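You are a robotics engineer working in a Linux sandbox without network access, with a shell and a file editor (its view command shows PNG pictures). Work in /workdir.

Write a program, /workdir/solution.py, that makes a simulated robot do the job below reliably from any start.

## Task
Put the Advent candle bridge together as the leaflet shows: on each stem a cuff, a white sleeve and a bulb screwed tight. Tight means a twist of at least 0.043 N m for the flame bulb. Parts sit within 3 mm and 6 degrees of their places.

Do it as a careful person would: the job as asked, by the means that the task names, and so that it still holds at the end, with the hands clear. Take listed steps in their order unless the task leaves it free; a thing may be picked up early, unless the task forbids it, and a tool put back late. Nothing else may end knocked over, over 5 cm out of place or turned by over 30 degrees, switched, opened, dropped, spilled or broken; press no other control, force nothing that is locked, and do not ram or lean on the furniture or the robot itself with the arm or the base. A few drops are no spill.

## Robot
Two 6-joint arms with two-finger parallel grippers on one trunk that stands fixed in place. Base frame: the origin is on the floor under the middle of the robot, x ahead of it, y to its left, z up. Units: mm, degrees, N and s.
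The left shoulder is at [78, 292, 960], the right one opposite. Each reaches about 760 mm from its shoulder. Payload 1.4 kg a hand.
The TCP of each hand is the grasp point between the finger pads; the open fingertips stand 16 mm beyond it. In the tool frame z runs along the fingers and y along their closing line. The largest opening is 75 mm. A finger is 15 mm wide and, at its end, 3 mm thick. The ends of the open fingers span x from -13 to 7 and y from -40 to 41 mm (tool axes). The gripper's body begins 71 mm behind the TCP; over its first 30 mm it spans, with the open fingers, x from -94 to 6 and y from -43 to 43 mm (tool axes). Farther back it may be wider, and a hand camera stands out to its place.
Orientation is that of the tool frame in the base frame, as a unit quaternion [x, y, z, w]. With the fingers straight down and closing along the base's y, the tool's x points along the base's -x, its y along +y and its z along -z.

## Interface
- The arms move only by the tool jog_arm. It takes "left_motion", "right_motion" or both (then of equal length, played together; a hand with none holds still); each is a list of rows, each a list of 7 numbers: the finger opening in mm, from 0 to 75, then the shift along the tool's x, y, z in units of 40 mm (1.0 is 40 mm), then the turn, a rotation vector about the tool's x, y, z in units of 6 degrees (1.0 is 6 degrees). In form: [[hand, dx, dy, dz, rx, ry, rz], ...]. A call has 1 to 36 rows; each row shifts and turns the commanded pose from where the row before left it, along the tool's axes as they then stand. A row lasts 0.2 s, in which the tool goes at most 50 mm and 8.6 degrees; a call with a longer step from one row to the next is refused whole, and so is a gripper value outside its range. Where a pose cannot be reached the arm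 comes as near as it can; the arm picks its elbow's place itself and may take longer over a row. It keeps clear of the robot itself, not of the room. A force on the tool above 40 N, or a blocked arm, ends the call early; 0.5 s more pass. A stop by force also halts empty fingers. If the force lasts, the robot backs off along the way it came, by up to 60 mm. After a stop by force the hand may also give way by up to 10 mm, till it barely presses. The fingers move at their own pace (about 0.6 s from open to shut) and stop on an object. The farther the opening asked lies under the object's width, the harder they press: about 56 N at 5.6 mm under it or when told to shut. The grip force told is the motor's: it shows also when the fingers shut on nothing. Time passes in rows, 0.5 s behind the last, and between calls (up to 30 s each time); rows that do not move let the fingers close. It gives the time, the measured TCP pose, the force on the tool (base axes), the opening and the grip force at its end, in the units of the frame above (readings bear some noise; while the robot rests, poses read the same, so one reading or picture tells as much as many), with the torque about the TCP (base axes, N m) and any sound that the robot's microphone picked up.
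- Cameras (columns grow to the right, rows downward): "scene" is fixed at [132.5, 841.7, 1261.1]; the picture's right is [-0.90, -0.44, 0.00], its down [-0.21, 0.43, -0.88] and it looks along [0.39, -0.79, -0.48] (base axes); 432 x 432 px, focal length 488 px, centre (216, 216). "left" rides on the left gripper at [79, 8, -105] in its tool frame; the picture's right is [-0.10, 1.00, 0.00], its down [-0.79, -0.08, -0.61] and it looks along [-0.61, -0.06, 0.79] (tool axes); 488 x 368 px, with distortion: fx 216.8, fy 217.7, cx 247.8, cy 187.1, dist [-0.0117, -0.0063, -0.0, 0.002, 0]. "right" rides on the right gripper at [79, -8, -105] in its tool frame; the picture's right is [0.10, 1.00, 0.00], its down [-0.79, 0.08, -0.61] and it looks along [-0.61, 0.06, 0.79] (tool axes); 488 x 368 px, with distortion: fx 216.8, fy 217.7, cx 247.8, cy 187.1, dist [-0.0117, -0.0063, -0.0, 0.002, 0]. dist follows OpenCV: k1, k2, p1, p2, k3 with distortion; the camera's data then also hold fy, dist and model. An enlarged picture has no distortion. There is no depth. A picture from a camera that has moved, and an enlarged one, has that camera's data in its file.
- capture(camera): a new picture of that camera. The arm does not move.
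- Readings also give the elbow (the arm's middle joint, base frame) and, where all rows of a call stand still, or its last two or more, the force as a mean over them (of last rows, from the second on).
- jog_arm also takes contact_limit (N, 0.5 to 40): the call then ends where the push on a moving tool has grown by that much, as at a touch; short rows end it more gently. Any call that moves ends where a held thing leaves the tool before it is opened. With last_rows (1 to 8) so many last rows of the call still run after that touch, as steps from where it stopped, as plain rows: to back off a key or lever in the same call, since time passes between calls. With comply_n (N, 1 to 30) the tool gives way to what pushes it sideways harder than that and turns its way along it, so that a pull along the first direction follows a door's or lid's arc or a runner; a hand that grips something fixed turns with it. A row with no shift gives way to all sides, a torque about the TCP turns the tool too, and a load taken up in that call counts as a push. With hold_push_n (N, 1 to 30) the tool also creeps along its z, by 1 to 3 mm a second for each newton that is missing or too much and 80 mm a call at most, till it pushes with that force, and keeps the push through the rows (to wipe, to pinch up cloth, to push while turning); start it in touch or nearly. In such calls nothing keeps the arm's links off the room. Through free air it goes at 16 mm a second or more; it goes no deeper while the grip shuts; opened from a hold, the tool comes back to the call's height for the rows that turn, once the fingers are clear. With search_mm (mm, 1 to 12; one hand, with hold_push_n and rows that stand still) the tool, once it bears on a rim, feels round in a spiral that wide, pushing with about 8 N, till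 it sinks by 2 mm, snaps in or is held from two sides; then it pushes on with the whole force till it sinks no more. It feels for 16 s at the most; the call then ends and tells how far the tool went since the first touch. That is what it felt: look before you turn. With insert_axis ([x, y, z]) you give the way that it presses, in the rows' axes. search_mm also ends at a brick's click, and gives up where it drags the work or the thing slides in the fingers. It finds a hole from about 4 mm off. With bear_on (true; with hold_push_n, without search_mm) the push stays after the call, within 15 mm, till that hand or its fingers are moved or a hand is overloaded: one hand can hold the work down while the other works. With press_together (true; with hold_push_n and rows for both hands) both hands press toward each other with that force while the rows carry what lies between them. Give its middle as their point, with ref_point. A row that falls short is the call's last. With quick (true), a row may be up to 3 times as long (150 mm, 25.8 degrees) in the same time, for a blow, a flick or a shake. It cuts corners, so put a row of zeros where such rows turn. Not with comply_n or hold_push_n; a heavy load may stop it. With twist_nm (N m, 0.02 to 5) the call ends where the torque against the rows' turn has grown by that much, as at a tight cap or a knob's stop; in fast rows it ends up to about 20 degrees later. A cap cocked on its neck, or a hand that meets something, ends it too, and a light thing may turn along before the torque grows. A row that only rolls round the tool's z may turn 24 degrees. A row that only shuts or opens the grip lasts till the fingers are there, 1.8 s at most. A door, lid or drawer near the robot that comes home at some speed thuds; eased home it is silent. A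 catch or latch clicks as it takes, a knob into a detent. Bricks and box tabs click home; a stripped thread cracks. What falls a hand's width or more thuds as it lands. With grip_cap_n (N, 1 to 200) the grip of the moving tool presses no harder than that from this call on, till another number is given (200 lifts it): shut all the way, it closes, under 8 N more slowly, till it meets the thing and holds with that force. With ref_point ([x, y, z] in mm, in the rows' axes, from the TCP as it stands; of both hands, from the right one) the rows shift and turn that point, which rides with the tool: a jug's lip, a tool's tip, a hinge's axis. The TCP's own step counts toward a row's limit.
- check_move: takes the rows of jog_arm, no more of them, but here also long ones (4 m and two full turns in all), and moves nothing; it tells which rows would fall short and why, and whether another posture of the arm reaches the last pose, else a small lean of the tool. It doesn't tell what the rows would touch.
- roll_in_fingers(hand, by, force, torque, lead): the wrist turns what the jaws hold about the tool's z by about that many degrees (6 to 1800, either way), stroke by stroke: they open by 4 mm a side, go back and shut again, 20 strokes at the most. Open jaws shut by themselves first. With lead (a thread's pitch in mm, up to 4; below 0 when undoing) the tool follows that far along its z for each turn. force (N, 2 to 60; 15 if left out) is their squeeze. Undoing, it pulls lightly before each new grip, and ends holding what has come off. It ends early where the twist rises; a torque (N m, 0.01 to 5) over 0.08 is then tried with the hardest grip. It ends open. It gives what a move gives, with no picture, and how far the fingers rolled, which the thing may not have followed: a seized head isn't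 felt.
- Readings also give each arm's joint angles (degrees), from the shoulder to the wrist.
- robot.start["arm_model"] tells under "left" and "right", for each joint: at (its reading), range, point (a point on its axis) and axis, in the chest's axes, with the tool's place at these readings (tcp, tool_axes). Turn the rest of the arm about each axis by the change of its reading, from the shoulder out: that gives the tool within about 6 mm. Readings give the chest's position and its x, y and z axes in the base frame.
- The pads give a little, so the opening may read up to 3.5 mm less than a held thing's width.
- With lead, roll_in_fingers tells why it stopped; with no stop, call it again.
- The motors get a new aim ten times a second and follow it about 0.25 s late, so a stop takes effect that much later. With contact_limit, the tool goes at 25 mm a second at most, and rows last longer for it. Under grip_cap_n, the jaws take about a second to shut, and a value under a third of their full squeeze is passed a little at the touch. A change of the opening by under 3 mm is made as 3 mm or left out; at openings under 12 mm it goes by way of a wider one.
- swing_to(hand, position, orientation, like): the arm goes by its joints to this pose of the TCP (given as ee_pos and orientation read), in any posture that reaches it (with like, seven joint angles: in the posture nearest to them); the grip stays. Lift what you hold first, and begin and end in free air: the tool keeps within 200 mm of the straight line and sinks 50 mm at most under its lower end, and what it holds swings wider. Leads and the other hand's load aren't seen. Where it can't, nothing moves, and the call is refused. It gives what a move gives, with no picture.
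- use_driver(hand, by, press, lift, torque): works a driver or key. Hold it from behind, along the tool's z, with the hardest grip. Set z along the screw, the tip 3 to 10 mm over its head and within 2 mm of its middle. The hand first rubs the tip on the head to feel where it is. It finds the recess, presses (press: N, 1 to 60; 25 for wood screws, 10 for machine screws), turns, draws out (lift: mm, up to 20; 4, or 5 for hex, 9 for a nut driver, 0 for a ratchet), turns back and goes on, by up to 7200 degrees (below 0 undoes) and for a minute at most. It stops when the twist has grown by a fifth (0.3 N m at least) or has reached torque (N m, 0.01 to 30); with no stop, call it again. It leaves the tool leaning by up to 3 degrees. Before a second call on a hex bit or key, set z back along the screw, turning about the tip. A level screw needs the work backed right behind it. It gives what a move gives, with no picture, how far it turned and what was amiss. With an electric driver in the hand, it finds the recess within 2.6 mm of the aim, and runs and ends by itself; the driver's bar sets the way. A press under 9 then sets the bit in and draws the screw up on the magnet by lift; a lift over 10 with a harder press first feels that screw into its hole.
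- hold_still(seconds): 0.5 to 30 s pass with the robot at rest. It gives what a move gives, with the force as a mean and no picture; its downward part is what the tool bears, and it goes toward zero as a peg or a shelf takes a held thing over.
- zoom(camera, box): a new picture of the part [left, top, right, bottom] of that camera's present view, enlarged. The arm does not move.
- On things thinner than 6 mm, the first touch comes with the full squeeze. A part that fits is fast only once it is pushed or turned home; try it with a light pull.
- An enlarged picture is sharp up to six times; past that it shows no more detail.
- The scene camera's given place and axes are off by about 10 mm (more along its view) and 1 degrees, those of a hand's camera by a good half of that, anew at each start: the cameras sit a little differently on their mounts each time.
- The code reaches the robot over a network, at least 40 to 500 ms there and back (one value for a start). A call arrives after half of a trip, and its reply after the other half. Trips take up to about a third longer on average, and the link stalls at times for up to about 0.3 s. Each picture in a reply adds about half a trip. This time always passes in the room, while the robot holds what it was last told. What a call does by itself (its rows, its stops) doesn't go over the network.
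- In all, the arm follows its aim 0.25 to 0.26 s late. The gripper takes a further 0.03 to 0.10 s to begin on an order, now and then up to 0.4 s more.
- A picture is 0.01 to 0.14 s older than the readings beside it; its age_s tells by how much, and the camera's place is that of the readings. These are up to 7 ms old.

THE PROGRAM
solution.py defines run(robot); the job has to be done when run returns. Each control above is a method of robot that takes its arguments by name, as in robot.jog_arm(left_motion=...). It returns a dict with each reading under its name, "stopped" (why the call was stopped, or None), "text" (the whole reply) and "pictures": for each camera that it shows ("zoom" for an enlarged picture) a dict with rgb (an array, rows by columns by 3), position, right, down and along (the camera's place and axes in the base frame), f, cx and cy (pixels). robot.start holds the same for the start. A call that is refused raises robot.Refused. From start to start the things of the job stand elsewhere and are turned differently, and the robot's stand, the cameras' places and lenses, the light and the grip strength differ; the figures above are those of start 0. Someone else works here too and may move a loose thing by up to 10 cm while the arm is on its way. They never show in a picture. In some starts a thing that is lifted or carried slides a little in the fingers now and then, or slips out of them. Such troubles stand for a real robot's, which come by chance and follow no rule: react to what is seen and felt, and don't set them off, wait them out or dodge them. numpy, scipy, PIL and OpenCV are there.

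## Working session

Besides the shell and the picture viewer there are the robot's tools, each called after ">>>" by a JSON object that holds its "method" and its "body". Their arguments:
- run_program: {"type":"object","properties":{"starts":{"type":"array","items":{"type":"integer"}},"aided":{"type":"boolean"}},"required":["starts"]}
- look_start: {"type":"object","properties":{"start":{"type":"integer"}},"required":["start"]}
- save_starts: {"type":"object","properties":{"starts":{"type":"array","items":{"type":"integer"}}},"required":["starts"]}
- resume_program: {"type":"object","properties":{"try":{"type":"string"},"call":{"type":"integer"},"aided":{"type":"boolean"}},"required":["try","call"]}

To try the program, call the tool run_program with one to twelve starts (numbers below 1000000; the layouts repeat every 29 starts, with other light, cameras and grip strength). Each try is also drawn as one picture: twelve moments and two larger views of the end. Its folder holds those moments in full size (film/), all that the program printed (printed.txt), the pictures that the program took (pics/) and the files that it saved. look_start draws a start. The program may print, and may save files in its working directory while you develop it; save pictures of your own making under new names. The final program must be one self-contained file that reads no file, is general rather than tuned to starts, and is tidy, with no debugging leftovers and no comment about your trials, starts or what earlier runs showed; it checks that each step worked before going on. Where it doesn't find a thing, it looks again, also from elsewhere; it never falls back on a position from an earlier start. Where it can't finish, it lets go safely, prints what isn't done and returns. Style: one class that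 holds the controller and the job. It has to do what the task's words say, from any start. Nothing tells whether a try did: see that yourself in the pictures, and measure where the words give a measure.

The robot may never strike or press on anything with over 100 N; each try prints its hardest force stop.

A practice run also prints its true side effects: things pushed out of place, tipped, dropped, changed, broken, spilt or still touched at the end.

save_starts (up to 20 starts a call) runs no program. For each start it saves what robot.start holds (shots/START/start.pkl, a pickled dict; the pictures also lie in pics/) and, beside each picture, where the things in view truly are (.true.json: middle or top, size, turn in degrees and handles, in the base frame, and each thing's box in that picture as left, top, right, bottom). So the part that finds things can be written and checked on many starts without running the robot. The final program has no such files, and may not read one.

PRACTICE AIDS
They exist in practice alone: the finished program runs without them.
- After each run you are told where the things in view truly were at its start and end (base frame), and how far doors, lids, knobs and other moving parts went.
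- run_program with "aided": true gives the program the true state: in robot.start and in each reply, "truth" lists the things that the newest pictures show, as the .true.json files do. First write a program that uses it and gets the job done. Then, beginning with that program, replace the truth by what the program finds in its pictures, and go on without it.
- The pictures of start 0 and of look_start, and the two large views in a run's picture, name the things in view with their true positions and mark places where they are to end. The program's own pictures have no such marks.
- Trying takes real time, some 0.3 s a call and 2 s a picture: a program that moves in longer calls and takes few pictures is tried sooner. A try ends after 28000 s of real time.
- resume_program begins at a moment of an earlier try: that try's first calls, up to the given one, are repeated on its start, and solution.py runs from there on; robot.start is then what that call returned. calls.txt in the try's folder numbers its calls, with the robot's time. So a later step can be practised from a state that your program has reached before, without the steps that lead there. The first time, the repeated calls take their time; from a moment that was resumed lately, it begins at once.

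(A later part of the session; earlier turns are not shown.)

```bash
cd /workdir && cat src/h_plan.py src/i_move.py
```

```text
    # -------------------------------------------------------------- planning

    def obstacles(self, but=None):
        """All that an arm must not touch; while the base is lost, all that is lower than it."""
        if self.base_lost:
            return [ROBOT_BEAM, block(shift([550, 0, TABLE]), (320, 800, 200 if self.mounted else 170))]
        found = [ROBOT_BEAM, self.leaflet]
        for mark in besides(self.marks, but):
            found += blocks_of(mark.shape, self.pose_of(mark)) if mark.shape else []
        return found + [block(part.pose, (KINDS[part.kind].radius, KINDS[part.kind].half))
                        for part in besides(self.parts + self.mounted, but)]

    def clearance(self, arm, q, opening, obstacles, held=None):
        """How near the arm, and what it holds, comes to the table and the obstacles."""
        poses = self.arm_poses(arm, q)
        groups = [(poses[link], balls) for link, balls in ARM_BALLS] + [(poses[6], HAND_BALLS)]
        groups += [(poses[6] @ shift(np.multiply.outer(side * np.asarray(opening) / 2, Y)), FINGER_BALLS * [1, side, 1, 1])
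                   for side in (-1, 1)]
        if held:
            groups.append((poses[6] @ held.grip, part_balls(held.kind)))
        centres = np.concatenate([carry(pose, balls[:, :3]) for pose, balls in groups], -2)
        radii = np.concatenate([balls[:, 3] for _, balls in groups])
        return (np.minimum(distance(obstacles, centres), centres[..., 2] - TABLE) - radii).min(-1)

    def route(self, arm, start, goal):
        """A clear path of the joints: straight if it may be, else raised at the shoulder."""
        obstacles, opening = self.obstacles(), self.reply[arm.name + '_opening']
        ends = self.clearance(arm, np.array([start, goal]), opening, obstacles, arm.held) - 1
        home = self.solve(arm, tool_at([330, 260 * arm.side, 1030], 0, 20))
        best = (-np.inf, None)
        for via, (first, last) in product(([], [home]), sorted(product((0, 8, 16, 28), repeat=2), key=sum)):
            corners = [start, start - first * np.eye(6)[1], *via, goal - last * np.eye(6)[1], goal]
            path = np.vstack([np.linspace(a, b, int(np.ceil(norm((b - a) / [2, 2, 2, 5, 5, 7]))) + 1)[1:]
                              for a, b in zip(corners, corners[1:])] + [goal])
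            points = place(links(np.vstack([start, path]))[6])
            wanted = np.minimum(np.minimum(ends[0] + norm(points[1:] - points[0]) / 5,
                                           ends[1] + norm(points[1:] - points[-1]) / 5), 18)
            slack = (self.clearance(arm, path, opening, obstacles, arm.held) - wanted).min()
            best = max(best, (slack, path), key=lambda way: way[0])
            if slack >= 0:
                break
        return best[1]

    def rate(self, arm, poses, lifts, opening=None, obstacles=None):
        """What it costs to have the tool in each of the poses, lifted by each of the lifts;
        infinite where the arm can't, or would touch one of the obstacles."""
        q = self.solve(arm, lifted(poses, np.array(lifts, float)[:, None]))
        room = leeway(q).min(0)
        cost = np.where(room > 3, 12 / np.maximum(room, 1), np.inf)
        for layer, lift in zip(q, lifts):
            fine = np.isfinite(cost)
            if obstacles and fine.any():
                gap = self.clearance(arm, layer[fine], np.broadcast_to(opening, cost.shape)[fine], obstacles)
                cost[fine] += np.where(gap > min(0.8 + lift / 12, 5), 3 / np.maximum(gap, 1) ** 1.5, np.inf)
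        return cost

    def rate_descent(self, arm, poses, opening, obstacles):
        """Like rate, for coming down to poses in which the fingertips may be close to the table."""
        cost = self.rate(arm, poses, (0,), opening, obstacles)
        fine = np.isfinite(cost)
        if fine.any():
            opening = np.broadcast_to(opening, cost.shape)[fine]
            cost[fine] = self.rate(arm, poses[fine], (3, 10, 22, 40, LIFT), opening, obstacles)
        return cost

    def best_grasp(self, parts, stem, arms, now=None):
        """The best grasp of one of the parts, with regard to mounting it afterwards. With the
        tool's pose now, grasps near it are preferred."""
        best = Record(cost=np.inf)
        for part, arm in product(parts, arms):
            ways, onward = grasps(part.kind, part.pose), {}
            cost = ways.costs + detour(now, ways.poses)
            cost += self.rate_descent(arm, ways.poses, ways.openings, self.obstacles(part))
            for k in np.argsort(cost):
                if cost[k] >= best.cost:
                    break
                grip = ways.grips[k]
                key = (*np.round(axis_of(grip)[::2] * 12), *np.round(place(grip) / 5))
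                if key not in onward:
                    onward[key] = min(self.mounting(arm, part.kind, grip, stem).cost, STAGING)
                if cost[k] + onward[key] < best.cost:
                    best = Record(cost=cost[k] + onward[key], arm=arm, part=part, pose=ways.poses[k],
                                  opening=ways.openings[k], grip=grip, push=None)
        return best

    def best_shove(self, parts, arms, now=None):
        """The best way to push one of the parts with shut fingers to where it can be grasped."""
        best = Record(cost=np.inf)
        azimuth, lean, roll = combos(range(-180, 180, 15), range(-15, 61, 15), (0, 90, -90))
        tools = fingertips(azimuth, lean, roll)
        for part, arm, angle in product(parts, arms, range(0, 360, 45)):
            size, obstacles, balls = KINDS[part.kind], self.obstacles(part), part_balls(part.kind)
            lying = slope(axis_of(part.pose)) > 45
            way = turn(Z, heading(axis_of(part.pose)) + angle)[:3, 0]
            steps = np.linspace(0, SHOVE, 4)[:, None, None] * way
            gaps = (distance(obstacles, carry(part.pose, balls[:, :3]) + steps + 2 * Z) - balls[:, 3]).min(1)
            moved = shift(SHOVE * way) @ part.pose
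            if (lying and angle % 90 or gaps.min() < min(gaps[0], 0) - 1
                    or self.inland(place(moved)) < min(self.inland(place(part.pose)), 60)):
                continue
            endways = lying and angle % 180 == 0
            start = place(part.pose) - ((size.half if endways else size.radius) + 9) * way
            push = (SHOVE + 6) * way
            rise = self.floor(start + post(6, 0, 0)[:, None] + steps[:, 0]).max() + 1.2 - start[2]
            poses = shift(start + rise * Z) @ tools
            cost = self.rate_descent(arm, poses, 0, self.obstacles()) + self.rate_descent(
                arm, shift(push) @ poses, 0, obstacles)
            cost += detour(now, poses) + abs(lean - 15) / 30 + abs(roll) / 60 + 2 * endways + max(rise, 0) / 2
            if cost.min() < best.cost and rise < 0.75 * size.radius:
                ways = grasps(part.kind, self.rested(part.kind, moved))
                cost += min((ways.costs + self.rate_descent(arm, ways.poses, ways.openings, obstacles)).min(), 15)
                if cost.min() < best.cost:
                    best = Record(cost=cost.min(), arm=arm, part=part, pose=poses[cost.argmin()], opening=0,
                                  push=push, moved=moved)
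        return best

    def choose(self, parts, stem, arms, now=None):
        """A grasp of one of the parts, or a shove if grasping is too awkward or has failed twice."""
        grasp = self.best_grasp(parts, stem, arms, now)
        if grasp.cost > STAGING + 9 or self.misses > 1:
            shove = self.best_shove(parts, arms, now)
            if shove.cost < min(grasp.cost + 9 * self.misses, 40):
                return shove
        return grasp

    def over_stem(self, kind, grip, stem, azimuth):
        """The tool poses at which a held part just touches the top of a stem."""
        pose = inverse(grip)
        pose = turn(Z, azimuth + 90 - heading(pose[:3, 1])) @ pose
        return shift(place(self.on_stem(stem, KINDS[kind].half))) @ pose

    def mounting(self, arm, kind, grip, stem):
        """The best way to set a held part on a stem: its cost, the azimuth, and the grip with
        the right end up."""
        size, azimuth, obstacles = KINDS[kind], np.arange(-180.0, 180, 6), self.obstacles()
        ways = []
        for end in [grip] if kind == 'bulb' else [grip, grip @ turn(Y, 180)]:
            poses = lifted(self.over_stem(kind, end, stem, azimuth), -size.depth)
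            cost = np.maximum(self.rate(arm, poses, (0, size.depth + RETREAT), 2 * size.radius + 12, obstacles),
                              self.rate(arm, poses, (0, size.depth), 2 * size.radius, obstacles))
            ways.append(Record(cost=cost.min(), azimuth=azimuth[cost.argmin()], grip=end))
        return min(ways, key=lambda way: way.cost)

    def resting_place(self, arm, stem):
        """The tool pose in which to set the held part down, so that it can be taken in a better way."""
        held, obstacles = arm.held, self.obstacles()
        x, y = combos(range(290, 600, 22), range(-620, 621, 22))
        spots = np.column_stack([x, y, 0 * x])
        spots[:, 2] = self.floor(spots)
        around = spots[:, None] + np.vstack([post(radius, 5, 5)[:28:2] for radius in (14, 28, 42)])
        spots = spots[(distance(obstacles, around).min(1) > 4.5) & (self.inland(spots) > 45)
                      & (np.ptp(self.floor(around), axis=1) == 0)]
        slopes = (95, -95) if held.kind == 'bulb' else (0, 180, 90, -90)
        upright = inverse(held.grip)
        upright = turn(Z, 90 - heading(upright[:3, 1])) @ upright
        tilt = min(slopes[:2] if held.kind in CUFFS else slopes, key=lambda a: axis_of(turn(Y, a) @ upright)[2])
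        rest = along(np.zeros(3), axis_of(turn(Y, tilt)))
        rise = shift(-carry(rest, KINDS[held.kind].shape.points)[:, 2].min() * Z)
        frames = (shift(spots)[:, None] @ turn(Z, np.arange(-180, 180, 20)) @ rise).reshape(-1, 4, 4)
        poses = frames @ turn(Y, tilt) @ upright
        cost = self.rate(arm, poses, (0, LIFT))
        frames, poses, cost = (values[np.isfinite(cost)] for values in (frames, poses, cost))
        ways = grasps(held.kind, rest)
        tips = place(rise @ ways.poses @ shift(FINGERTIP))
        extra = ways.costs + 9 * (tips[:, 2] < 1.2)
        plain = np.flatnonzero(extra < extra.min() + 0.45)
        options = []
        for other, k in product(self.arms, plain[::len(plain) // 40 + 1]):
            onward = min(self.mounting(other, held.kind, ways.grips[k], stem).cost, STAGING + 3 * (other is arm))
            total = cost + onward + self.rate(other, frames @ ways.poses[k], (0, LIFT))
            options += [(total[n], other, k, n) for n in np.argsort(total)[:60:3]]
        best = (np.inf, None)
        for total, other, k, n in sorted(options, key=lambda option: option[0])[:80]:
            if total < best[0]:
                for hand, pose in ((arm, poses[n:n + 1]), (other, frames[n:n + 1] @ ways.poses[k])):
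                    total += self.rate(hand, pose, (4, 20, LIFT), ways.openings[k], obstacles)[0]
                best = min(best, (total, poses[n]), key=lambda option: option[0])
        return best[1]

    def stroke(self, arm, bulb):
        """The best sweep in which the arm can turn a bulb: its lean, its ends and its cost."""
        leans, azimuths = np.arange(-10, 61, 5), np.arange(170, -171, -10)
        lean, azimuth = combos(leans, azimuths)
        poses, obstacles = self.at_bulb(bulb, azimuth, lean), self.obstacles(bulb)
        cost = np.maximum(*(self.rate(arm, poses, (0,), opening, obstacles) for opening in (16, 32))).reshape(len(leans), -1)
        entry = self.rate(arm, poses, (15, 30, RETREAT), 32, obstacles).reshape(len(leans), -1)
        return min((Record(arm=arm, lean=leans[row], first=azimuths[k], last=azimuths[k + steps],
                           cost=cost[row, k:k + steps + 1].max() + entry[row, k] + 30 / steps + abs(leans[row]) / 15)
                    for row, k, steps in product(range(len(leans)), range(len(azimuths)), range(3, 16))
                    if k + steps < len(azimuths)), key=lambda way: way.cost)

    def at_bulb(self, bulb, azimuth, lean):
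        """The tool poses that hold a bulb in its socket by its widest part."""
        return tool_at(place(self.on_stem(bulb.stem, 16)), azimuth, lean) @ shift(-SCREW_SPOT)

    def awkwardness(self, spots):
        """How hard the stems would be to work at, with the base at these spots."""
        poses = on_table(spots)
        reach = np.array([carry(poses, STEM_TOPS)[..., :2] - place(arm.mount)[:2] for arm in self.arms])
        nearer, farther = np.sort(norm(reach), 0)
        in_line = abs((unit(reach) * poses[..., None, :2, 0]).sum(-1))
        cost = ((np.maximum(nearer - 440, 0) / 80) ** 2 + (np.maximum(340 - nearer, 0) / 50) ** 2
                + np.maximum(farther - 520, 0) / 300 * [0, 1, 2, 1, 0]
                + np.where(norm(reach[0]) < norm(reach[1]), *in_line) ** 4 * np.maximum(nearer - 400, 0) / 200)
        return cost.sum(-1) + (np.maximum(375 - carry(poses, STEM_TOPS)[..., 0], 0) ** 2).sum(-1) / 4000

    def base_move(self):
        """How to bring the base to a handier spot, if that is worth it: the arm, the tool's pose
        on the base, and the spot."""
        here, obstacles = self.mean[self.base.slots], self.obstacles(self.base)
        x, y, angle = combos(range(330, 540, 15), range(-240, 241, 20), range(-80, 81, 10))
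        spots = np.column_stack([x, here[1] + y, here[2] + angle])
        cost = self.awkwardness(spots) + norm(spots[:, :2] - here[:2]) / 300 + abs(angle) / 150 + 1.5
        worth = cost < self.awkwardness(here)
        spots, cost = spots[worth], cost[worth]
        plate = np.array(list(product(np.linspace(-162, 162, 19), (-40, -20, 0, 20, 40), [4.0])))
        plates = carry(on_table(spots), plate)
        cost += np.where((distance(obstacles, plates).min(1) > 12) & (self.inland(plates).min(1) > 20), 0, np.inf)
        for part in self.parts:
            cost += np.maximum(75 - norm(plates - place(part.pose)).min(1), 0) / 40
        azimuth, lean = combos(range(-180, 180, 10), (20, 30, 40))
        grips = tool_at(STEM_TOPS[2] - 33 * Z, azimuth, lean)
        starts = [self.rate(arm, on_table(here) @ grips, (0, 30, LIFT), 45, self.obstacles()) for arm in self.arms]
        for k in np.argsort(cost)[:300]:
            path = on_table(np.linspace(here, spots[k], 13))
            if cost[k] < self.awkwardness(here) and distance(obstacles, carry(path[1:], plate + 12 * Z)).min() > 7:
                ways = [start + (40 - lean) / 20 + self.rate(arm, path[6] @ grips, (20,))
                        + self.rate(arm, path[-1] @ grips, (0, LIFT), 45, obstacles) for arm, start in zip(self.arms, starts)]
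                if np.min(ways) < 6:
                    which, way = np.unravel_index(np.argmin(ways), np.shape(ways))
                    return self.arms[which], grips[way], spots[k]
        return None

    # -------------------------------------------------------------- moving

    def anchor(self, arm):
        """Gives the arm its aim outright, since that drifts over many rows."""
        pose = arm.mount @ links(arm.aim)[6]
        self.reply = self.robot.swing_to(hand=arm.name, position=place(pose).tolist(),
                                         orientation=Rotation.from_matrix(pose[:3, :3]).as_quat().tolist())

    def send(self, arm, aims, **options):
        """Plays joint aims as rows of the tool."""
        if not np.isfinite(aims).all():
            raise RuntimeError('a pose is out of reach')
        rows = []
        for aim in aims:
            step = twist(inverse(links(arm.aim)[6]) @ links(aim)[6])
            count = int(max(norm(step[:3]) / 42, norm(step[3:]) / 7.6)) + 1
            poses = links(np.linspace(arm.aim, aim, count + 1))[6]
            rows += (twist(inverse(poses[:-1]) @ poses[1:]) / np.repeat([40, 6], 3)).tolist()
            arm.aim = aim
        for k in range(0, len(rows), 36):
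            motion = [[float(arm.opening), *row] for row in rows[k:k + 36]]
            self.reply = self.robot.jog_arm(**{arm.name + '_motion': motion}, **options)
            if self.reply['stopped']:
                arm.aim = self.joints(arm)
                raise RuntimeError(self.reply['stopped'])

    def follow(self, arm, path, rest=0):
        """Leads the joints along a path, each aim being ahead by as much as its joint will trail."""
        reached, ways = self.joints(arm), [np.zeros(6)]
        for q in path:
            moves = abs(q - reached) > 0.07
            ways.append(np.where(moves, np.sign(q - reached), ways[-1]))
            reached = np.where(moves, q, reached)
        load = torques(np.nan_to_num(path), [(6, arm.load, (0, 0, 0))])
        torque = torques(np.nan_to_num(path)) + load
        aims = path + ways[1:] * (FRICTION[0] + FRICTION[1] * abs(torque)) - SAG[0] - SAG[1] * torque - load / STIFFNESS
        self.send(arm, [*aims] + [aims[-1]] * rest)

    def trace(self, arm, poses, rest=0):
        self.follow(arm, self.solve(arm, poses @ inverse(arm.stray)), rest)

    def slide(self, arm, pose, step=18):
        """Moves the tool to a pose in a straight line."""
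        start = self.tool(arm)
        way = twist(inverse(start) @ pose)
        shares = np.linspace(0, 1, int(max(norm(way[:3]) / step, norm(way[3:]) / 5)) + 2)[1:]
        self.trace(arm, start @ nudge(shares[:, None] * way))

    def settle(self, arm, pose, tolerance=1.4):
        """Slides to a pose, and tries again while the tool has stopped too far from it."""
        for _ in range(4):
            self.slide(arm, pose)
            if norm(place(pose) - place(self.tool(arm))) < tolerance:
                break

    def travel(self, arm, pose, opening=None):
        """Takes the tool to a pose on a clear way, the other arm being parked."""
        for other in self.arms:
            if other is not arm and not other.parked:
                self.park(other)
        path = self.route(arm, self.joints(arm), self.solve(arm, pose))
        arm.stray, arm.parked = np.eye(4), False
        arm.opening = arm.opening if opening is None else opening
        self.follow(arm, path)
        self.anchor(arm)

    def park(self, arm):
        arm.stray = np.eye(4)
        goal = self.solve(arm, tool_at([230, 520 * arm.side, 1000], 50 * arm.side, 10))
        self.follow(arm, self.route(arm, self.joints(arm), goal))
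        arm.parked = True

    def grip(self, arm, opening, force=200):
        arm.opening = opening
        self.send(arm, [arm.aim], grip_cap_n=force)

    def grips(self, arm, radius):
        """Whether the fingers have stopped on something of that radius."""
        return -5 < self.reply[arm.name + '_opening'] - 2 * radius < 2.5

    def bear(self, arm, load):
        """Takes up a load (kg) or hands it back, the tool staying where it is."""
        change = torques(self.joints(arm), [(6, load - arm.load, (0, 0, 0))]) / STIFFNESS
        arm.load = load
        self.send(arm, np.linspace(arm.aim, arm.aim - change, 5)[1:])

    def circle_down(self, arm, pose, depth):
        """Lowers the tool from a pose in a narrowing spiral, so that a held part finds its way in."""
        k = np.arange(24)
        radius = np.interp(k, [0, 3, 23], [0, 3.5, 0.3])
        spiral = np.column_stack([radius * np.cos(k * np.pi / 3), radius * np.sin(k * np.pi / 3), -depth * k / 23])
        self.trace(arm, shift(spiral) @ pose)

    def rise(self, arm, height):
        """Lifts the tool straight up, by that much if the arm can."""
        poses = lifted(self.tool(arm), np.linspace(height, 0, 7))
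        self.slide(arm, poses[np.argmax(leeway(self.solve(arm, poses)) > 0.5)])
```

```bash
cd /workdir && cat src/j_look.py src/k_job.py
```

```text
    # -------------------------------------------------------------- looking

    def snap(self, arm, box=None):
        """A view through the hand's camera, or enlarged from a box of it."""
        if box is None:
            reply = self.robot.capture(camera=arm.name)
        else:
            reply = self.robot.zoom(camera=arm.name, box=[int(edge) for edge in box])
        self.reply = {**self.reply, **reply}
        return self.view_from(arm, reply['pictures']['zoom' if box else arm.name])

    def close_up(self, view, point):
        """An enlarged view of a point, from where a wide one was just taken."""
        half = np.array([96, 72])
        middle = project(view, place(inverse(view.camera) @ shift(point)))
        middle = np.clip(middle, half, view.rgb.shape[1::-1] - half).round()
        return self.snap(view.arm, [*middle - half, *middle + half])

    def look(self, arm):
        """Takes a view, and corrects the hand's pose by the base and the boards in it."""
        view = self.snap(arm)
        self.loosen(self.base, 0.4)
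        if not self.base_lost and not self.locate(view) and view.misfits:
            for mark in view.misfits:
                self.loosen(mark, 8)
            self.locate(view)
        view.moved = view.misfits
        if self.base_lost or any(mark is self.base for mark in view.moved):
            self.base_lost = True
            self.find_base(view)
        elif view.moved:
            self.locate(view, besides([mark for mark in self.marks if mark.shape], *view.moved))
        arm.stray = inverse(self.arm_poses(arm, view.q)[6]) @ view.tool
        if arm.held:
            self.fit_held(view)
        return view

    def watch(self, arm, closely=False):
        """Looks before a step at the base, making sure of the base and of what the hand holds."""
        if arm.held and not self.grips(arm, KINDS[arm.held.kind].radius):
            raise RuntimeError(f'the {KINDS[arm.held.kind].name} has slipped out')
        view = self.look(arm)
        if self.base_lost:
            raise RuntimeError('the base is not where it was')
        if closely:
            self.fit_held(self.close_up(view, place(view.tool @ arm.held.grip)))
        return view

    def fit_held(self, view):
        """Corrects the grip by a view. The pads centre a part, but it may slide and tilt between them."""
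        held = view.arm.held
        body, from_tool = KINDS[held.kind].shape, inverse(view.camera) @ view.tool
        others = [other for other in self.in_the_way(view) if other[0] is not body]
        axis = axis_of(held.taken)
        centred = shift(place(held.taken) * [1, 0, 1]) @ turn(Y, np.degrees(np.arctan2(axis[0], axis[2])))

        def grip(x):
            return shift(x[..., :3]) @ centred @ turn(x[..., 3:] @ [X, Y])

        def scenes(x):
            return [(view, [(body, from_tool @ grip(x))] + others, [0])]

        fits = []
        for doubt, aside in ((1.5, 1.5), (6, 8 if held.kind in CUFFS else 2)):
            spread = np.array([doubt, 0.6, doubt, aside, 2 * doubt])
            x, _, edges = fit(scenes, np.zeros(5), np.zeros(5), np.diag(spread ** -2.0), doubt > 3)
            fits.append((share_found(edges) - doubt / 50, x, edges))
            if share_found(edges) > 0.8:
                break
        share, x, held.edges = max(fits, key=lambda found: found[0])
        if share > 0.4:
            held.grip = grip(x)
            if x is not fits[0][1]:
                held.taken = held.grip

    def survey(self):
        """Looks over the table with both hands, learns the arms' errors and finds the things."""
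        views = []
        for arm in self.arms:
            for x, y, z, azimuth, lean in SURVEY:
                self.travel(arm, tool_at([x, y * arm.side, z], azimuth * arm.side, lean))
                if arm.opening == 75:
                    self.locate(self.snap(arm, [130, 100, 360, 273]), [], fingers=True)
                    self.grip(arm, 0)
                views.append(self.snap(arm))
        views.sort(key=lambda view: -view.colours['red'].sum())
        if not any(self.find_base(view) for view in views[:6]):
            raise RuntimeError('the base is not to be seen')
        for view in views:
            if view.colours['red'].sum() > 3000:
                self.locate(view)
        for _ in range(2):
            self.find_boards([view for view in views if view.located])
            for view in views:
                self.locate(view)
            self.tell_boards([view for view in views if view.located])
        views = [view for view in views if view.located]
        self.map_table(views)
        self.find_parts(views)

    def search(self, point):
        """Looks again from one place after another, nearest to a point first, till nothing is missing."""
        outlooks = [(arm, tool_at([x, y * arm.side, z + 30], azimuth * arm.side, lean))
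                    for arm in self.arms for x, y, z, azimuth, lean in SURVEY]
        outlooks.sort(key=lambda outlook: norm(place(outlook[1] @ shift([-60, 0, 200])) - point))
        views = []
        for arm, pose in outlooks:
            boards_known = all(mark.shape for mark in self.boards)
            if boards_known and not self.base_lost and not any(map(self.missing, KINDS)):
                return
            if np.isinf(self.rate(arm, pose[None], (0,))):
                continue
            self.travel(arm, pose, 0)
            view = self.look(arm)
            if not self.base_lost:
                views.append(view)
                if not boards_known:
                    self.find_boards(views)
                    self.tell_boards(views)
                if self.task and self.missing(self.task[0]) and not self.seated(*self.task):
                    self.check_stem(view, *self.task, 1.5)
                self.find_parts(views[-3:])

    def review(self, arm, target):
        """Corrects the loose parts round the target by a close look, and tells if that is still there."""
        view, point = self.watch(arm), place(target.pose)
        for mark in besides(view.moved, self.base):
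            if norm(place(self.pose_of(mark)) - point) < 200:
                mark.shape = None
                self.parts = [part for part in self.parts if norm(place(part.pose) - place(self.pose_of(mark))) > 200]
                raise RuntimeError('a board is not where it was')
        for part in [part for part in self.parts if norm(place(part.pose) - point) < 110]:
            views = [view, self.close_up(view, point)] if part is target else [view]
            found = self.best_fit(views, part.kind, part.pose, 8)
            if found.merit > 1.1 and (part is target or norm(place(found.pose) - place(part.pose)) < 5):
                part.pose = found.pose
            elif part is target or (found.merit < 0.7 and found.edges[0].amount > 20):
                self.parts = besides(self.parts, part)
        self.find_parts([view], (point[0] - 150, point[0] + 150, point[1] - 150, point[1] + 150))
        return any(part is target for part in self.parts)

    def check_stem(self, view, kind, stem, needed=1.2):
        """Notes whether a view shows a part of this kind on the stem and how high; gives that part."""
        size, part = KINDS[kind], self.seated(kind, stem) or Record(kind=kind, stem=stem, done=False)
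        self.mounted = besides(self.mounted, part)
        others = self.in_the_way(view)

        def scenes(x):
            pose = self.on_stem(stem, 0) @ shift(x[:, :3]) @ turn(x[:, 3:] @ [X, Y])
            return [(view, [(size.shape, inverse(view.camera) @ pose)] + others, [0])]

        fits = []
        for height in np.arange(size.seat, size.half - size.depth + 3, THREAD):
            x = np.array([0, 0, height, 0, 0], float)
            x, _, edges = fit(scenes, x, x, np.diag(np.array([0.7, 0.7, 2, 2, 2]) ** -2.0), False)
            fits.append((merit(scenes(x[None]), edges), x[2]))
        part.merit, part.height = fits[0] if kind != 'bulb' and fits[0][0] > max(fits)[0] - 0.3 else max(fits)
        part.pose = self.on_stem(stem, part.height)
        if part.merit < needed:
            return None
        self.mounted.append(part)
        return part

    def in_socket(self, arm, stem):
        """Whether the held bulb stands in its socket, as far as can be told across the line of sight."""
        view = self.watch(arm, closely=True)
        point = place(view.tool @ arm.held.grip @ shift(-12 * Z))
        miss = point - place(self.on_stem(stem, KINDS['bulb'].seat + THREAD - 12))
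        return norm(np.cross(miss, unit(point - place(view.camera)))) < 1.8

    # -------------------------------------------------------------- the steps

    def bring_base(self):
        """Carries the base by its middle stem to where both arms can work at it; tells if it was there."""
        move = self.base_move()
        if move is None:
            return True
        arm, grip, spot = move
        self.travel(arm, lifted(self.pose_of(self.base) @ grip, LIFT), 45)
        before = self.pose_of(self.base)
        self.watch(arm)
        start, end = self.pose_of(self.base) @ grip, on_table(spot) @ grip
        if norm(twist(inverse(before) @ self.pose_of(self.base))) > 10:
            return False
        self.settle(arm, start, 1.5)
        self.grip(arm, 0)
        if not self.grips(arm, STEM_RADIUS):
            raise RuntimeError('the fingers missed the stem')
        self.bear(arm, BASE_MASS)
        for pose, step in ((lifted(start, 17), 5), (lifted(end, 17), 8), (end, 4)):
            self.slide(arm, pose, step)
            if not self.grips(arm, STEM_RADIUS):
                raise RuntimeError('the base has slipped out')
        self.bear(arm, 0)
        self.grip(arm, 45)
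        self.loosen(self.base, 5, spot)
        self.rise(arm, LIFT)
        self.watch(arm)
        return False

    def line_up(self, kind, stem):
        """Brings a tool over a loose part, and plans anew from a close look till the plan holds."""
        way = None
        for _ in range(5):
            parts = [part for part in self.parts if part.kind == kind]
            if not way or way.cost == np.inf:
                way = self.choose(parts, stem, self.arms)
            if way.cost == np.inf:
                self.parts = besides(self.parts, *parts)
                raise RuntimeError(f'no {KINDS[kind].name} is within reach')
            arm, part = way.arm, way.part
            self.travel(arm, lifted(way.pose, LIFT), way.opening)
            way = self.review(arm, part) and self.choose([part], stem, [arm], self.tool(arm))
            if way and way.cost < np.inf and detour(self.tool(arm), way.pose[None]) < 1.3:
                return way
        raise RuntimeError(f'the {KINDS[kind].name} could not be lined up')

    def fetch(self, kind, stem):
        """Picks up the part that suits the stem best, or shoves it to where that can be done."""
        way = self.line_up(kind, stem)
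        arm, size = way.arm, KINDS[kind]
        arm.opening = way.opening
        self.slide(arm, lifted(way.pose, 45))
        self.settle(arm, lifted(way.pose, 18), 2)
        self.settle(arm, lifted(way.pose, -0.5), 1.8)
        if way.push is not None:
            self.slide(arm, shift(way.push) @ way.pose, 3)
            way.part.pose, self.misses = way.moved, 0
            self.rise(arm, LIFT)
            return
        taken = inverse(self.tool(arm)) @ way.pose @ way.grip
        self.grip(arm, 0, size.squeeze)
        self.misses += 1
        if not self.grips(arm, size.radius):
            raise RuntimeError(f'the fingers missed the {size.name}')
        arm.held = Record(kind=kind, grip=taken, taken=taken, refused=False)
        self.parts = besides(self.parts, way.part)
        self.slide(arm, lifted(way.pose, LIFT))
        self.watch(arm)
        self.misses = 0

    def let_go(self, arm):
        """Relaxes the arm, opens the fingers and lifts them clear."""
        held, arm.held = arm.held, None
        self.slide(arm, self.tool(arm))
        self.grip(arm, 2 * KINDS[held.kind].radius + 12)

    def set_down(self, arm, stem):
        """Lays the held part where it can be taken in a better way."""
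        held, pose = arm.held, self.resting_place(arm, stem)
        if pose is None:
            raise RuntimeError('there is no room to set a part down')
        self.travel(arm, lifted(pose, LIFT))
        self.watch(arm)
        lying = pose @ held.grip
        drop = shift(place(self.rested(held.kind, lying)) - place(lying))
        self.slide(arm, lifted(drop @ pose, 12))
        self.settle(arm, drop @ pose, 1.2)
        self.let_go(arm)
        self.parts.append(Record(kind=held.kind, pose=along(place(drop @ lying), axis_of(lying))))
        self.rise(arm, LIFT)

    def insert(self, arm, stem, touching):
        """Feels the held part onto or into the stem from just above it; tells if it went."""
        self.settle(arm, lifted(touching, 4))
        self.circle_down(arm, touching, 6.5)
        self.loosen(self.base, 1)
        if arm.held.kind == 'bulb':
            return self.in_socket(arm, stem)
        for depth in (7, 14, KINDS[arm.held.kind].depth):
            goal = place(touching)[2] - depth
            self.slide(arm, lifted(self.tool(arm), goal - place(self.tool(arm))[2]), 5)
            if place(self.tool(arm))[2] > goal + 4.5:
                return False
        return True

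    def mount(self, arm, stem, way):
        """Sets the held part on the stem."""
        held, size = arm.held, KINDS[arm.held.kind]
        if way.grip is not held.grip:
            held.grip, held.taken = way.grip, held.taken @ turn(Y, 180)

        def above(height):
            return lifted(self.over_stem(held.kind, held.grip, stem, way.azimuth), height)

        self.travel(arm, above(RETREAT))
        self.watch(arm)
        for probe in PROBES:
            if np.isinf(self.rate(arm, above(0)[None], (-size.depth, HOVER), 2 * size.radius, self.obstacles())):
                raise RuntimeError(f'the {size.name} has to be brought up another way')
            self.settle(arm, above(HOVER), 2)
            self.watch(arm, closely=True)
            if self.insert(arm, stem, shift(probe * turn(Z, way.azimuth)[:3, 0]) @ above(0)):
                break
        else:
            held.refused = True
            raise RuntimeError(f'the {size.name} does not go onto its stem')
        self.let_go(arm)
        self.rise(arm, size.depth + RETREAT)
        self.confirm(arm, held.kind, stem)

    def confirm(self, arm, kind, stem):
        """Makes sure that a part is on its stem, and notes whether it has slid down to its seat."""
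        part = self.check_stem(self.watch(arm), kind, stem)
        if not part:
            raise RuntimeError(f'the {KINDS[kind].name} is not on its stem')
        if kind != 'bulb' and part.height < KINDS[kind].seat + 3.5:
            part.height, part.done = KINDS[kind].seat, True

    def press(self, part):
        """Pushes a cuff or a sleeve down that has stuck on its stem, the fingers astride the stem."""
        size = KINDS[part.kind]
        poses = shift(place(self.on_stem(part.stem, size.seat + size.half))) @ fingertips(
            *combos(range(-180, 180, 10), (0, 15, 30, 45), (0,)))
        clear = RETREAT - size.seat - size.half
        costs = [self.rate(arm, poses, (4, clear / 2, clear), size.radius + 8, self.obstacles(part)) for arm in self.arms]
        if np.min(costs) == np.inf:
            raise RuntimeError(f'no arm can press the {size.name} down')
        which, k = np.unravel_index(np.argmin(costs), np.shape(costs))
        arm = self.arms[which]
        self.travel(arm, lifted(poses[k], clear), size.radius + 8)
        self.confirm(arm, part.kind, part.stem)
        if not part.done:
            self.settle(arm, lifted(poses[k], part.height - size.seat + 8))
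            for sunk in np.arange(part.height - size.seat, -3, -6):
                self.circle_down(arm, lifted(poses[k], sunk), 5)
                if place(self.tool(arm))[2] > place(poses[k])[2] + sunk + 6:
                    break
            self.slide(arm, lifted(poses[k], clear))
            self.confirm(arm, part.kind, part.stem)

    def screw(self, bulb):
        """Turns a bulb home in strokes, till the fingers slip on it with more twist than it needs."""
        way = min((self.stroke(arm, bulb) for arm in self.arms), key=lambda way: way.cost)
        if way.cost == np.inf:
            raise RuntimeError('no arm can turn the bulb')
        arm, sweep = way.arm, way.first - way.last
        self.travel(arm, lifted(self.at_bulb(bulb, way.first, way.lean), RETREAT), 32)
        self.confirm(arm, 'bulb', bulb.stem)
        poses = self.at_bulb(bulb, np.linspace(way.first, way.last, int(sweep / 7.2) + 2), way.lean)
        sinking = lifted(poses, -np.linspace(0.5, 1 + PITCH * sweep / 360, len(poses)))
        self.settle(arm, poses[0])
        free, home = (int(turns * 360 / sweep) for turns in (THREAD / PITCH - 0.3, THREAD / PITCH + 0.2))
        twists, risen = [], False
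        while not risen and len(twists) < home + 5:
            self.grip(arm, 0, SCREW_SQUEEZE)
            if not self.grips(arm, KINDS['bulb'].radius):
                raise RuntimeError('the bulb is not in its socket')
            self.trace(arm, sinking[1:], 2)
            twists.append(self.reply[arm.name + '_ft_torque'][2])
            self.grip(arm, 32)
            risen = len(twists) > home + 1 and np.mean(twists[home:]) > np.mean(twists[:free]) + 1.3 * TIGHT
            if not risen:
                self.trace(arm, poses[-2::-1])
                self.anchor(arm)
        self.loosen(self.base, 1)
        self.rise(arm, RETREAT)
        self.confirm(arm, 'bulb', bulb.stem)
        bulb.twists = twists
        if bulb.height > KINDS['bulb'].seat + THREAD * (0.8 if risen else 0.4):
            raise RuntimeError('the bulb is not screwed home')
        bulb.height, bulb.done = KINDS['bulb'].seat, True

    def install(self, kind, stem):
        """Takes the next step towards having a part of this kind home on the stem; tells if it was."""
        self.task = kind, stem
        part = self.seated(kind, stem)
        arm = next((arm for arm in self.arms if arm.held), None)
        if arm:
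            way = self.mounting(arm, arm.held.kind, arm.held.grip, stem)
            if part or arm.held.kind != kind or arm.held.refused or way.cost > STAGING + 3:
                self.set_down(arm, stem)
            else:
                self.mount(arm, stem, way)
        elif not part:
            self.fetch(kind, stem)
        elif part.done:
            return True
        elif kind == 'bulb':
            self.screw(part)
        else:
            self.press(part)
        return False

    def recover(self):
        """After a mishap: gets the hand clear, and looks for what has gone astray."""
        for arm in [arm for arm in self.arms if not arm.parked]:
            if arm.load:
                self.bear(arm, 0)
                self.base_lost = True
            if arm.held and not self.grips(arm, KINDS[arm.held.kind].radius):
                arm.held = None
            elif not arm.held:
                self.grip(arm, min(self.reply[arm.name + '_opening'] + 12, 75))
            self.rise(arm, LIFT)
            self.search(place(self.tool(arm)))
            break

    def persist(self, step, tries):
        """Repeats a step till it says that it is done, mending what goes wrong on the way."""
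        mishap = False
        for _ in range(tries):
            try:
                if mishap:
                    mishap = False
                    self.recover()
                if step() is not False:
                    return True
            except (RuntimeError, ValueError, self.robot.Refused) as trouble:
                print('Trying again:', trouble)
                mishap = True
        return False

    def assemble(self):
        """Mounts the parts in the leaflet's order, leaving out stems whose lower part is missing."""
        self.persist(lambda: self.search(np.array([450, 0, TABLE])), 2)
        failed = set()
        for kind, size in KINDS.items():
            if kind != 'bulb':
                self.persist(self.bring_base, 3)
            for stem in size.stems:
                if stem in failed or not self.persist(lambda: self.install(kind, stem), 18):
                    failed.add(stem)
                    print(f'Not done: the {size.name} on stem {stem + 1}')

    def finish(self):
        """Lays down what a hand still holds, and takes the hands away."""
        for arm in sorted(self.arms, key=lambda arm: arm.parked):
            if arm.held:
                self.set_down(arm, 2)
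        for arm in sorted(self.arms, key=lambda arm: arm.parked):
            self.park(arm)

    def run(self):
        for arm in self.arms:
            arm.aim = self.joints(arm)
            self.anchor(arm)
        if self.persist(self.survey, 3):
            self.assemble()
        else:
            print('Not done: the base was not found, so nothing is mounted')
        self.persist(self.finish, 3)


def run(robot):
    CandleBridge(robot).run()
```

```bash
cd /workdir && cat dev/debug.py dev/rep.py dev/show.py mk.sh
```

```text
# ---- development wrapper (not part of the final program)
import pickle, time, copy, traceback
np.set_printoptions(precision=1, suppress=True, linewidth=220, legacy='1.25')
cv2.setNumThreads(1)
LOG = open('log.txt', 'w'); SHOTS = []


class Counter:
    def __init__(s, robot): s.r = robot; s.n = 0; s.start = robot.start; s.Refused = robot.Refused; s.truth = {}; s.last = robot.start
    def __getattr__(s, name):
        def call(**kw):
            s.n += 1; r = getattr(s.r, name)(**kw); s.last = r
            for l in r['text'].split('\n'):
                if 'heard' in l: print(s.n, 'SOUND', l[:150], file=LOG)
            return r
        return call


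def lean_of(grip):
    a = axis_of(grip); return np.degrees(np.arctan2(-a[0], -a[2]))


class Debug(CandleBridge):
    def say(s, *a): print(s.robot.n, *a, file=LOG, flush=True)
    def things(s, name): return [t for t in s.robot.last.get('truth', []) if name in t['name']]
    def true_rel(s, kind, stem):
        """truth of the nearest part of this kind, from the stem's top, in world axes"""
        b = s.things('base'); P = s.things(KINDS[kind].name.split()[-1])
        if not b or not P: return None
        b = b[0]; yaw = b['yaw'] + 180 * round((s.mean[62] - b['yaw']) / 180)
        top = place(on_table([*b['centre'][:2], yaw]) @ shift(STEM_TOPS[stem])); t = min(P, key=lambda t: norm((t['centre'] - top) * [1, 1, .2]))
        return '%s t%d' % (t['centre'] - top, t['tilt'])
    def state(s):
        c = lambda p: {k: v for k, v in vars(p).items() if k != 'edges'}
        return copy.deepcopy(dict(mean=s.mean, information=s.information.astype(np.float32 if 0 else np.float64), parts=[c(p) for p in s.parts], mounted=[c(p) for p in s.mounted], rim=s.rim, leaflet=s.leaflet, base_lost=s.base_lost, task=s.task, misses=s.misses,
            shapes=[[i for i, b in enumerate([BASE, SLAB, None] + BOARDS) if b is m.shape][0] for m in s.marks],
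            arms=[{**vars(a), 'held': a.held and c(a.held)} for a in s.arms], reply={k: v for k, v in s.reply.items() if k not in ('pictures', 'text')}))
    def view_from(s, arm, picture):
        SHOTS.append(dict(n=s.robot.n, arm=arm.name, state=s.state(), pic={k: v for k, v in picture.items() if k != 'rgb'}, why=[f.name for f in traceback.extract_stack()[-9:-2]]))
        return super().view_from(arm, picture)
    def look(s, arm):
        v = super().look(arm); E = getattr(v, 'edges', [])
        s.say('    look', int(v.located), round(share_found(E), 2), int(sum(e.amount for e in E)), 'stray', twist(arm.stray)[:3], 'base', s.mean[60:63], *(['MOVED', [m.slots.start for m in v.moved]] if v.moved else [])); return v
    def fit_held(s, view):
        super().fit_held(view); h = view.arm.held
        s.say('    held', round(share_found(h.edges), 2), place(h.grip), 'lean %.1f side %.1f' % (lean_of(h.grip), np.degrees(axis_of(h.grip)[1])), 'taken', place(h.taken), '%.1f' % lean_of(h.taken), 'o', s.reply[view.arm.name + '_opening'])
    def survey(s):
        super().survey(); s.say('SURVEY', s.mean[60:], len(s.parts), [(p.kind, place(p.pose).round().astype(int).tolist(), round(p.merit, 2)) for p in s.parts])
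    def base_move(s):
        m = super().base_move(); s.say('BASE', round(s.awkwardness(s.mean[60:63]), 1), m and (m[0].name, m[2], round(s.awkwardness(m[2]), 1))); return m
    def choose(s, parts, stem, arms, now=None):
        g = super().choose(parts, stem, arms, now)
        s.say('  choose', stem, round(g.cost, 1), *((g.arm.name, g.part.kind, place(g.part.pose), 'slope %d head %d' % (slope(axis_of(g.part.pose)), heading(axis_of(g.part.pose))), 'az %d lean %d open %d' % (heading(g.pose[:3, 1]) - 90, np.degrees(np.arcsin(-g.pose[2, 0])), g.opening), '' if g.push is None else f'PUSH {g.push}') if g.cost < np.inf else ())); return g
    def route(s, arm, start, goal):
        p = super().route(arm, start, goal); c = s.clearance(arm, p, s.reply[arm.name + '_opening'], s.obstacles(), arm.held)
        if c.min() < min(5, c[0] - 1, c[-1] - 1): s.say('TIGHT ROUTE', c[0], c.min(), c[-1])
        return p
    def mount(s, arm, stem, way):
        s.say('MOUNT', arm.held.kind, stem, arm.name, 'az', way.azimuth, 'lean %d' % lean_of(way.grip), 'cost', round(way.cost, 1)); super().mount(arm, stem, way)
    def insert(s, arm, stem, touching):
        s.socket = ''; ok = super().insert(arm, stem, touching); k = arm.held.kind
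        s.say('  INSERT', k, 'lean %d' % lean_of(arm.held.grip), ok, 'tool', place(s.tool(arm)) - place(touching), s.socket, 'true', s.true_rel(k, stem), 'Fz', s.reply[arm.name + '_force'][2]); return ok
    def watch(s, arm, closely=False):
        s.view = super().watch(arm, closely); return s.view
    def in_socket(s, arm, stem):
        ok = super().in_socket(arm, stem); v = s.view; p = place(v.tool @ arm.held.grip @ shift(-12 * Z)); m = p - place(s.on_stem(stem, 11)); u = unit(p - place(v.camera))
        s.socket = 'miss %s across %.1f along %.1f' % (m, norm(np.cross(m, u)), m @ u); return ok
    def settle(s, arm, pose, tolerance=1.4):
        super().settle(arm, pose, tolerance); e = place(s.tool(arm)) - place(pose)
        if norm(e) > tolerance: s.say('    unsettled', e)
    def set_down(s, arm, stem): s.say('SET DOWN'); super().set_down(arm, stem); s.say('  at', place(s.parts[-1].pose))
    def check_stem(s, view, kind, stem, needed=1.2):
        p = super().check_stem(view, kind, stem, 0 * needed - 9)
        s.say('  SEEN', kind, stem, 'h %.1f merit %.2f' % (p.height, p.merit), 'true', s.true_rel(kind, stem))
        if p.merit < needed: s.mounted = besides(s.mounted, p); return None
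        return p
    def screw(s, bulb):
        s.say('SCREW', bulb.stem)
        try: super().screw(bulb)
        finally: s.say('  TWISTS', getattr(bulb, 'twists', None), bulb.done)
    def press(s, part): s.say('PRESS', part.kind, part.stem); super().press(part)
    def stroke(s, arm, bulb):
        w = super().stroke(arm, bulb); s.say('    stroke', arm.name, w.lean, w.first, w.last, round(w.cost, 1)); return w
    def recover(s): s.say('RECOVER'); super().recover(); s.say('  missing', [s.missing(k) for k in KINDS], s.base_lost)
    def verdict(s):
        r = s.robot.capture(camera='scene'); T = r.get('truth')
        if not T: return ''
        b = s.things('base')[0]; out = []
        for kind in ('green', 'white', 'bulb'):
            for stem in range(5):
                top = place(on_table([*b['centre'][:2], b['yaw']]) @ shift(STEM_TOPS[stem])) + KINDS[kind].seat * Z
                if not any(norm(t['centre'] - top) < 3 and min(t['tilt'], 180 - t['tilt']) < 4 for t in s.things(KINDS[kind].name.split()[-1])): out.append((kind, stem))
        return f'AMISS {out}' if out else 'ALL SEATED'


def run(robot):
    global print
    say = print; job = Debug(Counter(robot)); t0 = time.time(); c0 = time.process_time(); count = [0]
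    def print(*a, **k):
        if k: return say(*a, **k)
        count[0] += 1
        if count[0] < 6 or 'Not' in a[0]: say(job.robot.n, *a[1:] if 'Try' in a[0] else a)
        say(job.robot.n, '!!', *a, file=LOG, flush=True)
        if sys.exc_info()[0] not in (None, RuntimeError): traceback.print_exc(file=LOG)
    import sys
    try: job.run(); say(job.verdict())
    finally:
        pickle.dump(SHOTS, open('shots.pkl', 'wb')); say('calls', job.robot.n, 'mishaps', count[0], 'wall', int(time.time() - t0), 'cpu', int(time.process_time() - c0))
from off import *
import os
import functools
@functools.cache
def shots(run): return pickle.load(open(f'/workdir/runs/{run}/shots.pkl','rb'))
def thaw(run,shot):
    import copy
    st=copy.deepcopy(shot['state']);J=job()
    J.base_lost=False
    for k in set(st)-{'parts','mounted','shapes','arms'}: setattr(J,k,st[k])
    J.parts=[Record(**p) for p in st['parts']];J.mounted=[Record(**p) for p in st['mounted']]
    for m,k in zip(J.marks,st['shapes']): m.shape=([BASE,SLAB,None]+BOARDS)[k]
    J.arms=[Record(**{**a,'held':a['held'] and Record(**a['held'])}) for a in st['arms']]
    f=sorted(glob.glob(f"/workdir/runs/{run}/pics/*.png"),key=lambda f:int(os.path.basename(f).split('_')[0]));S=[s['n'] for s in shots(run)];f=f[len(f)-len(S)+S.index(shot['n'])];pic=dict(shot['pic'],rgb=cv2.imread(f)[...,::-1].copy())
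    arm=J.arms[shot['arm']=='right'];return J,arm,pic
def at(run,n): return thaw(run,[s for s in shots(run) if s['n']==n][0])
import pickle,sys,numpy as np,cv2
def grid(ims,cols,name,scale=1):
    h=max(i.shape[0] for i in ims);w=max(i.shape[1] for i in ims);rows=(len(ims)+cols-1)//cols
    o=np.zeros((rows*h,cols*w,3),np.uint8)
    for k,i in enumerate(ims):
        if i.ndim==2:i=np.dstack([i]*3)
        o[k//cols*h:k//cols*h+i.shape[0],k%cols*w:k%cols*w+i.shape[1]]=i
    if scale!=1:o=cv2.resize(o,None,fx=scale,fy=scale,interpolation=cv2.INTER_AREA if scale<1 else cv2.INTER_CUBIC)
    cv2.imwrite(name,o[...,::-1])
def load(s): return pickle.load(open(f'/workdir/runs/019_start{s}/data.pkl','rb'))
STARTS=[0,1,4,7,8,11,12,18,19,22,24,26]
#!/bin/bash
# mk.sh [final]
cd /workdir; cat src/*.py > solution.py; [ "$1" = final ] || cat dev/debug.py >> solution.py; python -m py_compile solution.py && wc -l solution.py
```

```bash
cd /workdir && for s in 0 1 2 3 5 6 7 9 10 13 18 26; do echo "== $s: $(tail -n 2 runs/025_start$s/printed.txt | tr '\n' ' ' | cut -c1-200)"; grep '!!' runs/025_start$s/log.txt | sed 's/!! Trying again://' | cut -c1-70 | tr '\n' ';'; echo; done
```

```text
== 0: AMISS [('green', 4), ('white', 4), ('bulb', 4)] calls 948 mishaps 4 wall 2701 cpu 123 
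127  the green cuff is not on its stem;209  stopped in row 4 (right hand): the held thing left the tool; the ;736  the bulb is not on its stem;846  no bulb is within reach;
== 1: ALL SEATED calls 1137 mishaps 21 wall 3534 cpu 156 
137  the green cuff is not on its stem;154  the green cuff is not on its stem;168  the green cuff is not on its stem;247  the gold cuff is not on its stem;287  the gold cuff is not on its stem;719  stopped in row 24 (left hand): the held thing left the tool; the ;730  stopped in row 23 (left hand): the held thing left the tool; the ;738  stopped in row 23 (left hand): the held thing left the tool; the ;749  stopped in row 24 (left hand): the held thing left the tool; the ;760  stopped in row 24 (left hand): the held thing left the tool; the ;768  stopped in row 24 (left hand): the held thing left the tool; the ;779  stopped in row 24 (left hand): the held thing left the tool; the ;790  stopped in row 24 (left hand): the held thing left the tool; the ;821  stopped in row 24 (left hand): the held thing left the tool; the ;832  stopped in row 24 (left hand): the held thing left the tool; the ;843  stopped in row 23 (left hand): the held thing left the tool; the ;853  stopped in row 24 (left hand): the held thing left the tool; the ;868  stopped in row 24 (left hand): the held thing left the tool; the ;879  stopped in row 24 (left hand): the held thing left the tool; the ;879 !! Not done: the bulb on stem 2;896  the base is not where it was;
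== 2: AMISS [('bulb', 2)] calls 928 mishaps 24 wall 2627 cpu 163 
249  the gold cuff is not on its stem;257  the gold cuff is not on its stem;456  the bulb is not on its stem;823  no bulb is within reach;910  the bulb does not go onto its stem;911  there is no room to set a part down;912  there is no room to set a part down;913  there is no room to set a part down;914  there is no room to set a part down;915  there is no room to set a part down;916  there is no room to set a part down;917  there is no room to set a part down;918  there is no room to set a part down;919  there is no room to set a part down;920  there is no room to set a part down;921  there is no room to set a part down;922  there is no room to set a part down;923  there is no room to set a part down;924  there is no room to set a part down;925  there is no room to set a part down;925 !! Not done: the bulb on stem 3;925  there is no room to set a part down;926  there is no room to set a part down;927  there is no room to set a part down;
== 3: ALL SEATED calls 917 mishaps 2 wall 2813 cpu 119 
603  stopped in row 24 (left hand): the held thing left the tool; the ;616  stopped in row 24 (left hand): the held thing left the tool; the ;
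== 5: ALL SEATED calls 865 mishaps 0 wall 2572 cpu 129 

== 6: AMISS [('green', 0), ('green', 1)] calls 1253 mishaps 8 wall 4270 cpu 156 
350  the sleeve is not on its stem;561  stopped in row 19 (right hand): the held thing left the tool; the;637  the bulb is not screwed home;711  the bulb is not screwed home;752  stopped in row 12 (right hand): the held thing left the tool; the;775  stopped in row 13 (right hand): the held thing left the tool; the;923  stopped in row 19 (left hand): the held thing left the tool; the ;1020  the bulb could not be lined up;
== 7: AMISS [('bulb', 2)] calls 1512 mishaps 18 wall 4226 cpu 400 
282  the sleeve does not go onto its stem;665  the bulb is not on its stem;885  the bulb is not on its stem;937  no bulb is within reach;981  no bulb is within reach;1025  no bulb is within reach;1069  no bulb is within reach;1113  no bulb is within reach;1157  no bulb is within reach;1201  no bulb is within reach;1245  no bulb is within reach;1289  no bulb is within reach;1333  no bulb is within reach;1377  no bulb is within reach;1421  no bulb is within reach;1465  no bulb is within reach;1509  no bulb is within reach;1509 !! Not done: the bulb on stem 3;
== 9: AMISS [('green', 0)] calls 959 mishaps 6 wall 3076 cpu 113 
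401  the bulb is not on its stem;741  stopped in row 20 (right hand): the held thing left the tool; the;754  stopped in row 18 (right hand): the held thing left the tool; the;769  stopped in row 20 (right hand): the held thing left the tool; the;782  stopped in row 20 (right hand): the held thing left the tool; the;791  stopped in row 19 (right hand): the held thing left the tool; the;
== 10: AMISS [('bulb', 2)] calls 1623 mishaps 22 wall 4843 cpu 386 
336  the sleeve is not on its stem;407  the bulb is not on its stem;801  stopped in row 21 (left hand): the held thing left the tool; the ;920  no bulb is within reach;968  no bulb is within reach;1009  no bulb is within reach;1050  no bulb is within reach;1091  no bulb is within reach;1132  no bulb is within reach;1170  no bulb is within reach;1210  no bulb is within reach;1251  no bulb is within reach;1292  no bulb is within reach;1333  no bulb is within reach;1374  no bulb is within reach;1415  no bulb is within reach;1456  no bulb is within reach;1497  no bulb is within reach;1538  no bulb is within reach;1579  no bulb is within reach;1620  no bulb is within reach;1620 !! Not done: the bulb on stem 3;
== 13: ALL SEATED calls 857 mishaps 1 wall 2536 cpu 110 
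191  the green cuff is not on its stem;
== 18: ALL SEATED calls 914 mishaps 4 wall 2660 cpu 128 
486  stopped in row 14 (left hand): the force on the tool passed its l;504  the bulb is not on its stem;714  the bulb is not on its stem;846  the bulb is not on its stem;
== 26: AMISS [('bulb', 4)] calls 1036 mishaps 16 wall 3156 cpu 150 
224  the gold cuff is not on its stem;655  stopped in row 25 (left hand): the held thing left the tool; the ;665  stopped in row 24 (left hand): the held thing left the tool; the ;678  stopped in row 25 (left hand): the held thing left the tool; the ;689  stopped in row 16 (left hand): the held thing left the tool; the ;705  stopped in row 25 (left hand): the held thing left the tool; the ;721  stopped in row 23 (left hand): the held thing left the tool; the ;742  stopped in row 23 (left hand): the held thing left the tool; the ;755  stopped in row 25 (left hand): the held thing left the tool; the ;773  stopped in row 24 (left hand): the held thing left the tool; the ;788  stopped in row 25 (left hand): the held thing left the tool; the ;796  stopped in row 23 (left hand): the held thing left the tool; the ;804  stopped in row 23 (left hand): the held thing left the tool; the ;817  stopped in row 25 (left hand): the held thing left the tool; the ;828  stopped in row 22 (left hand): the held thing left the tool; the ;828 !! Not done: the bulb on stem 2;
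```

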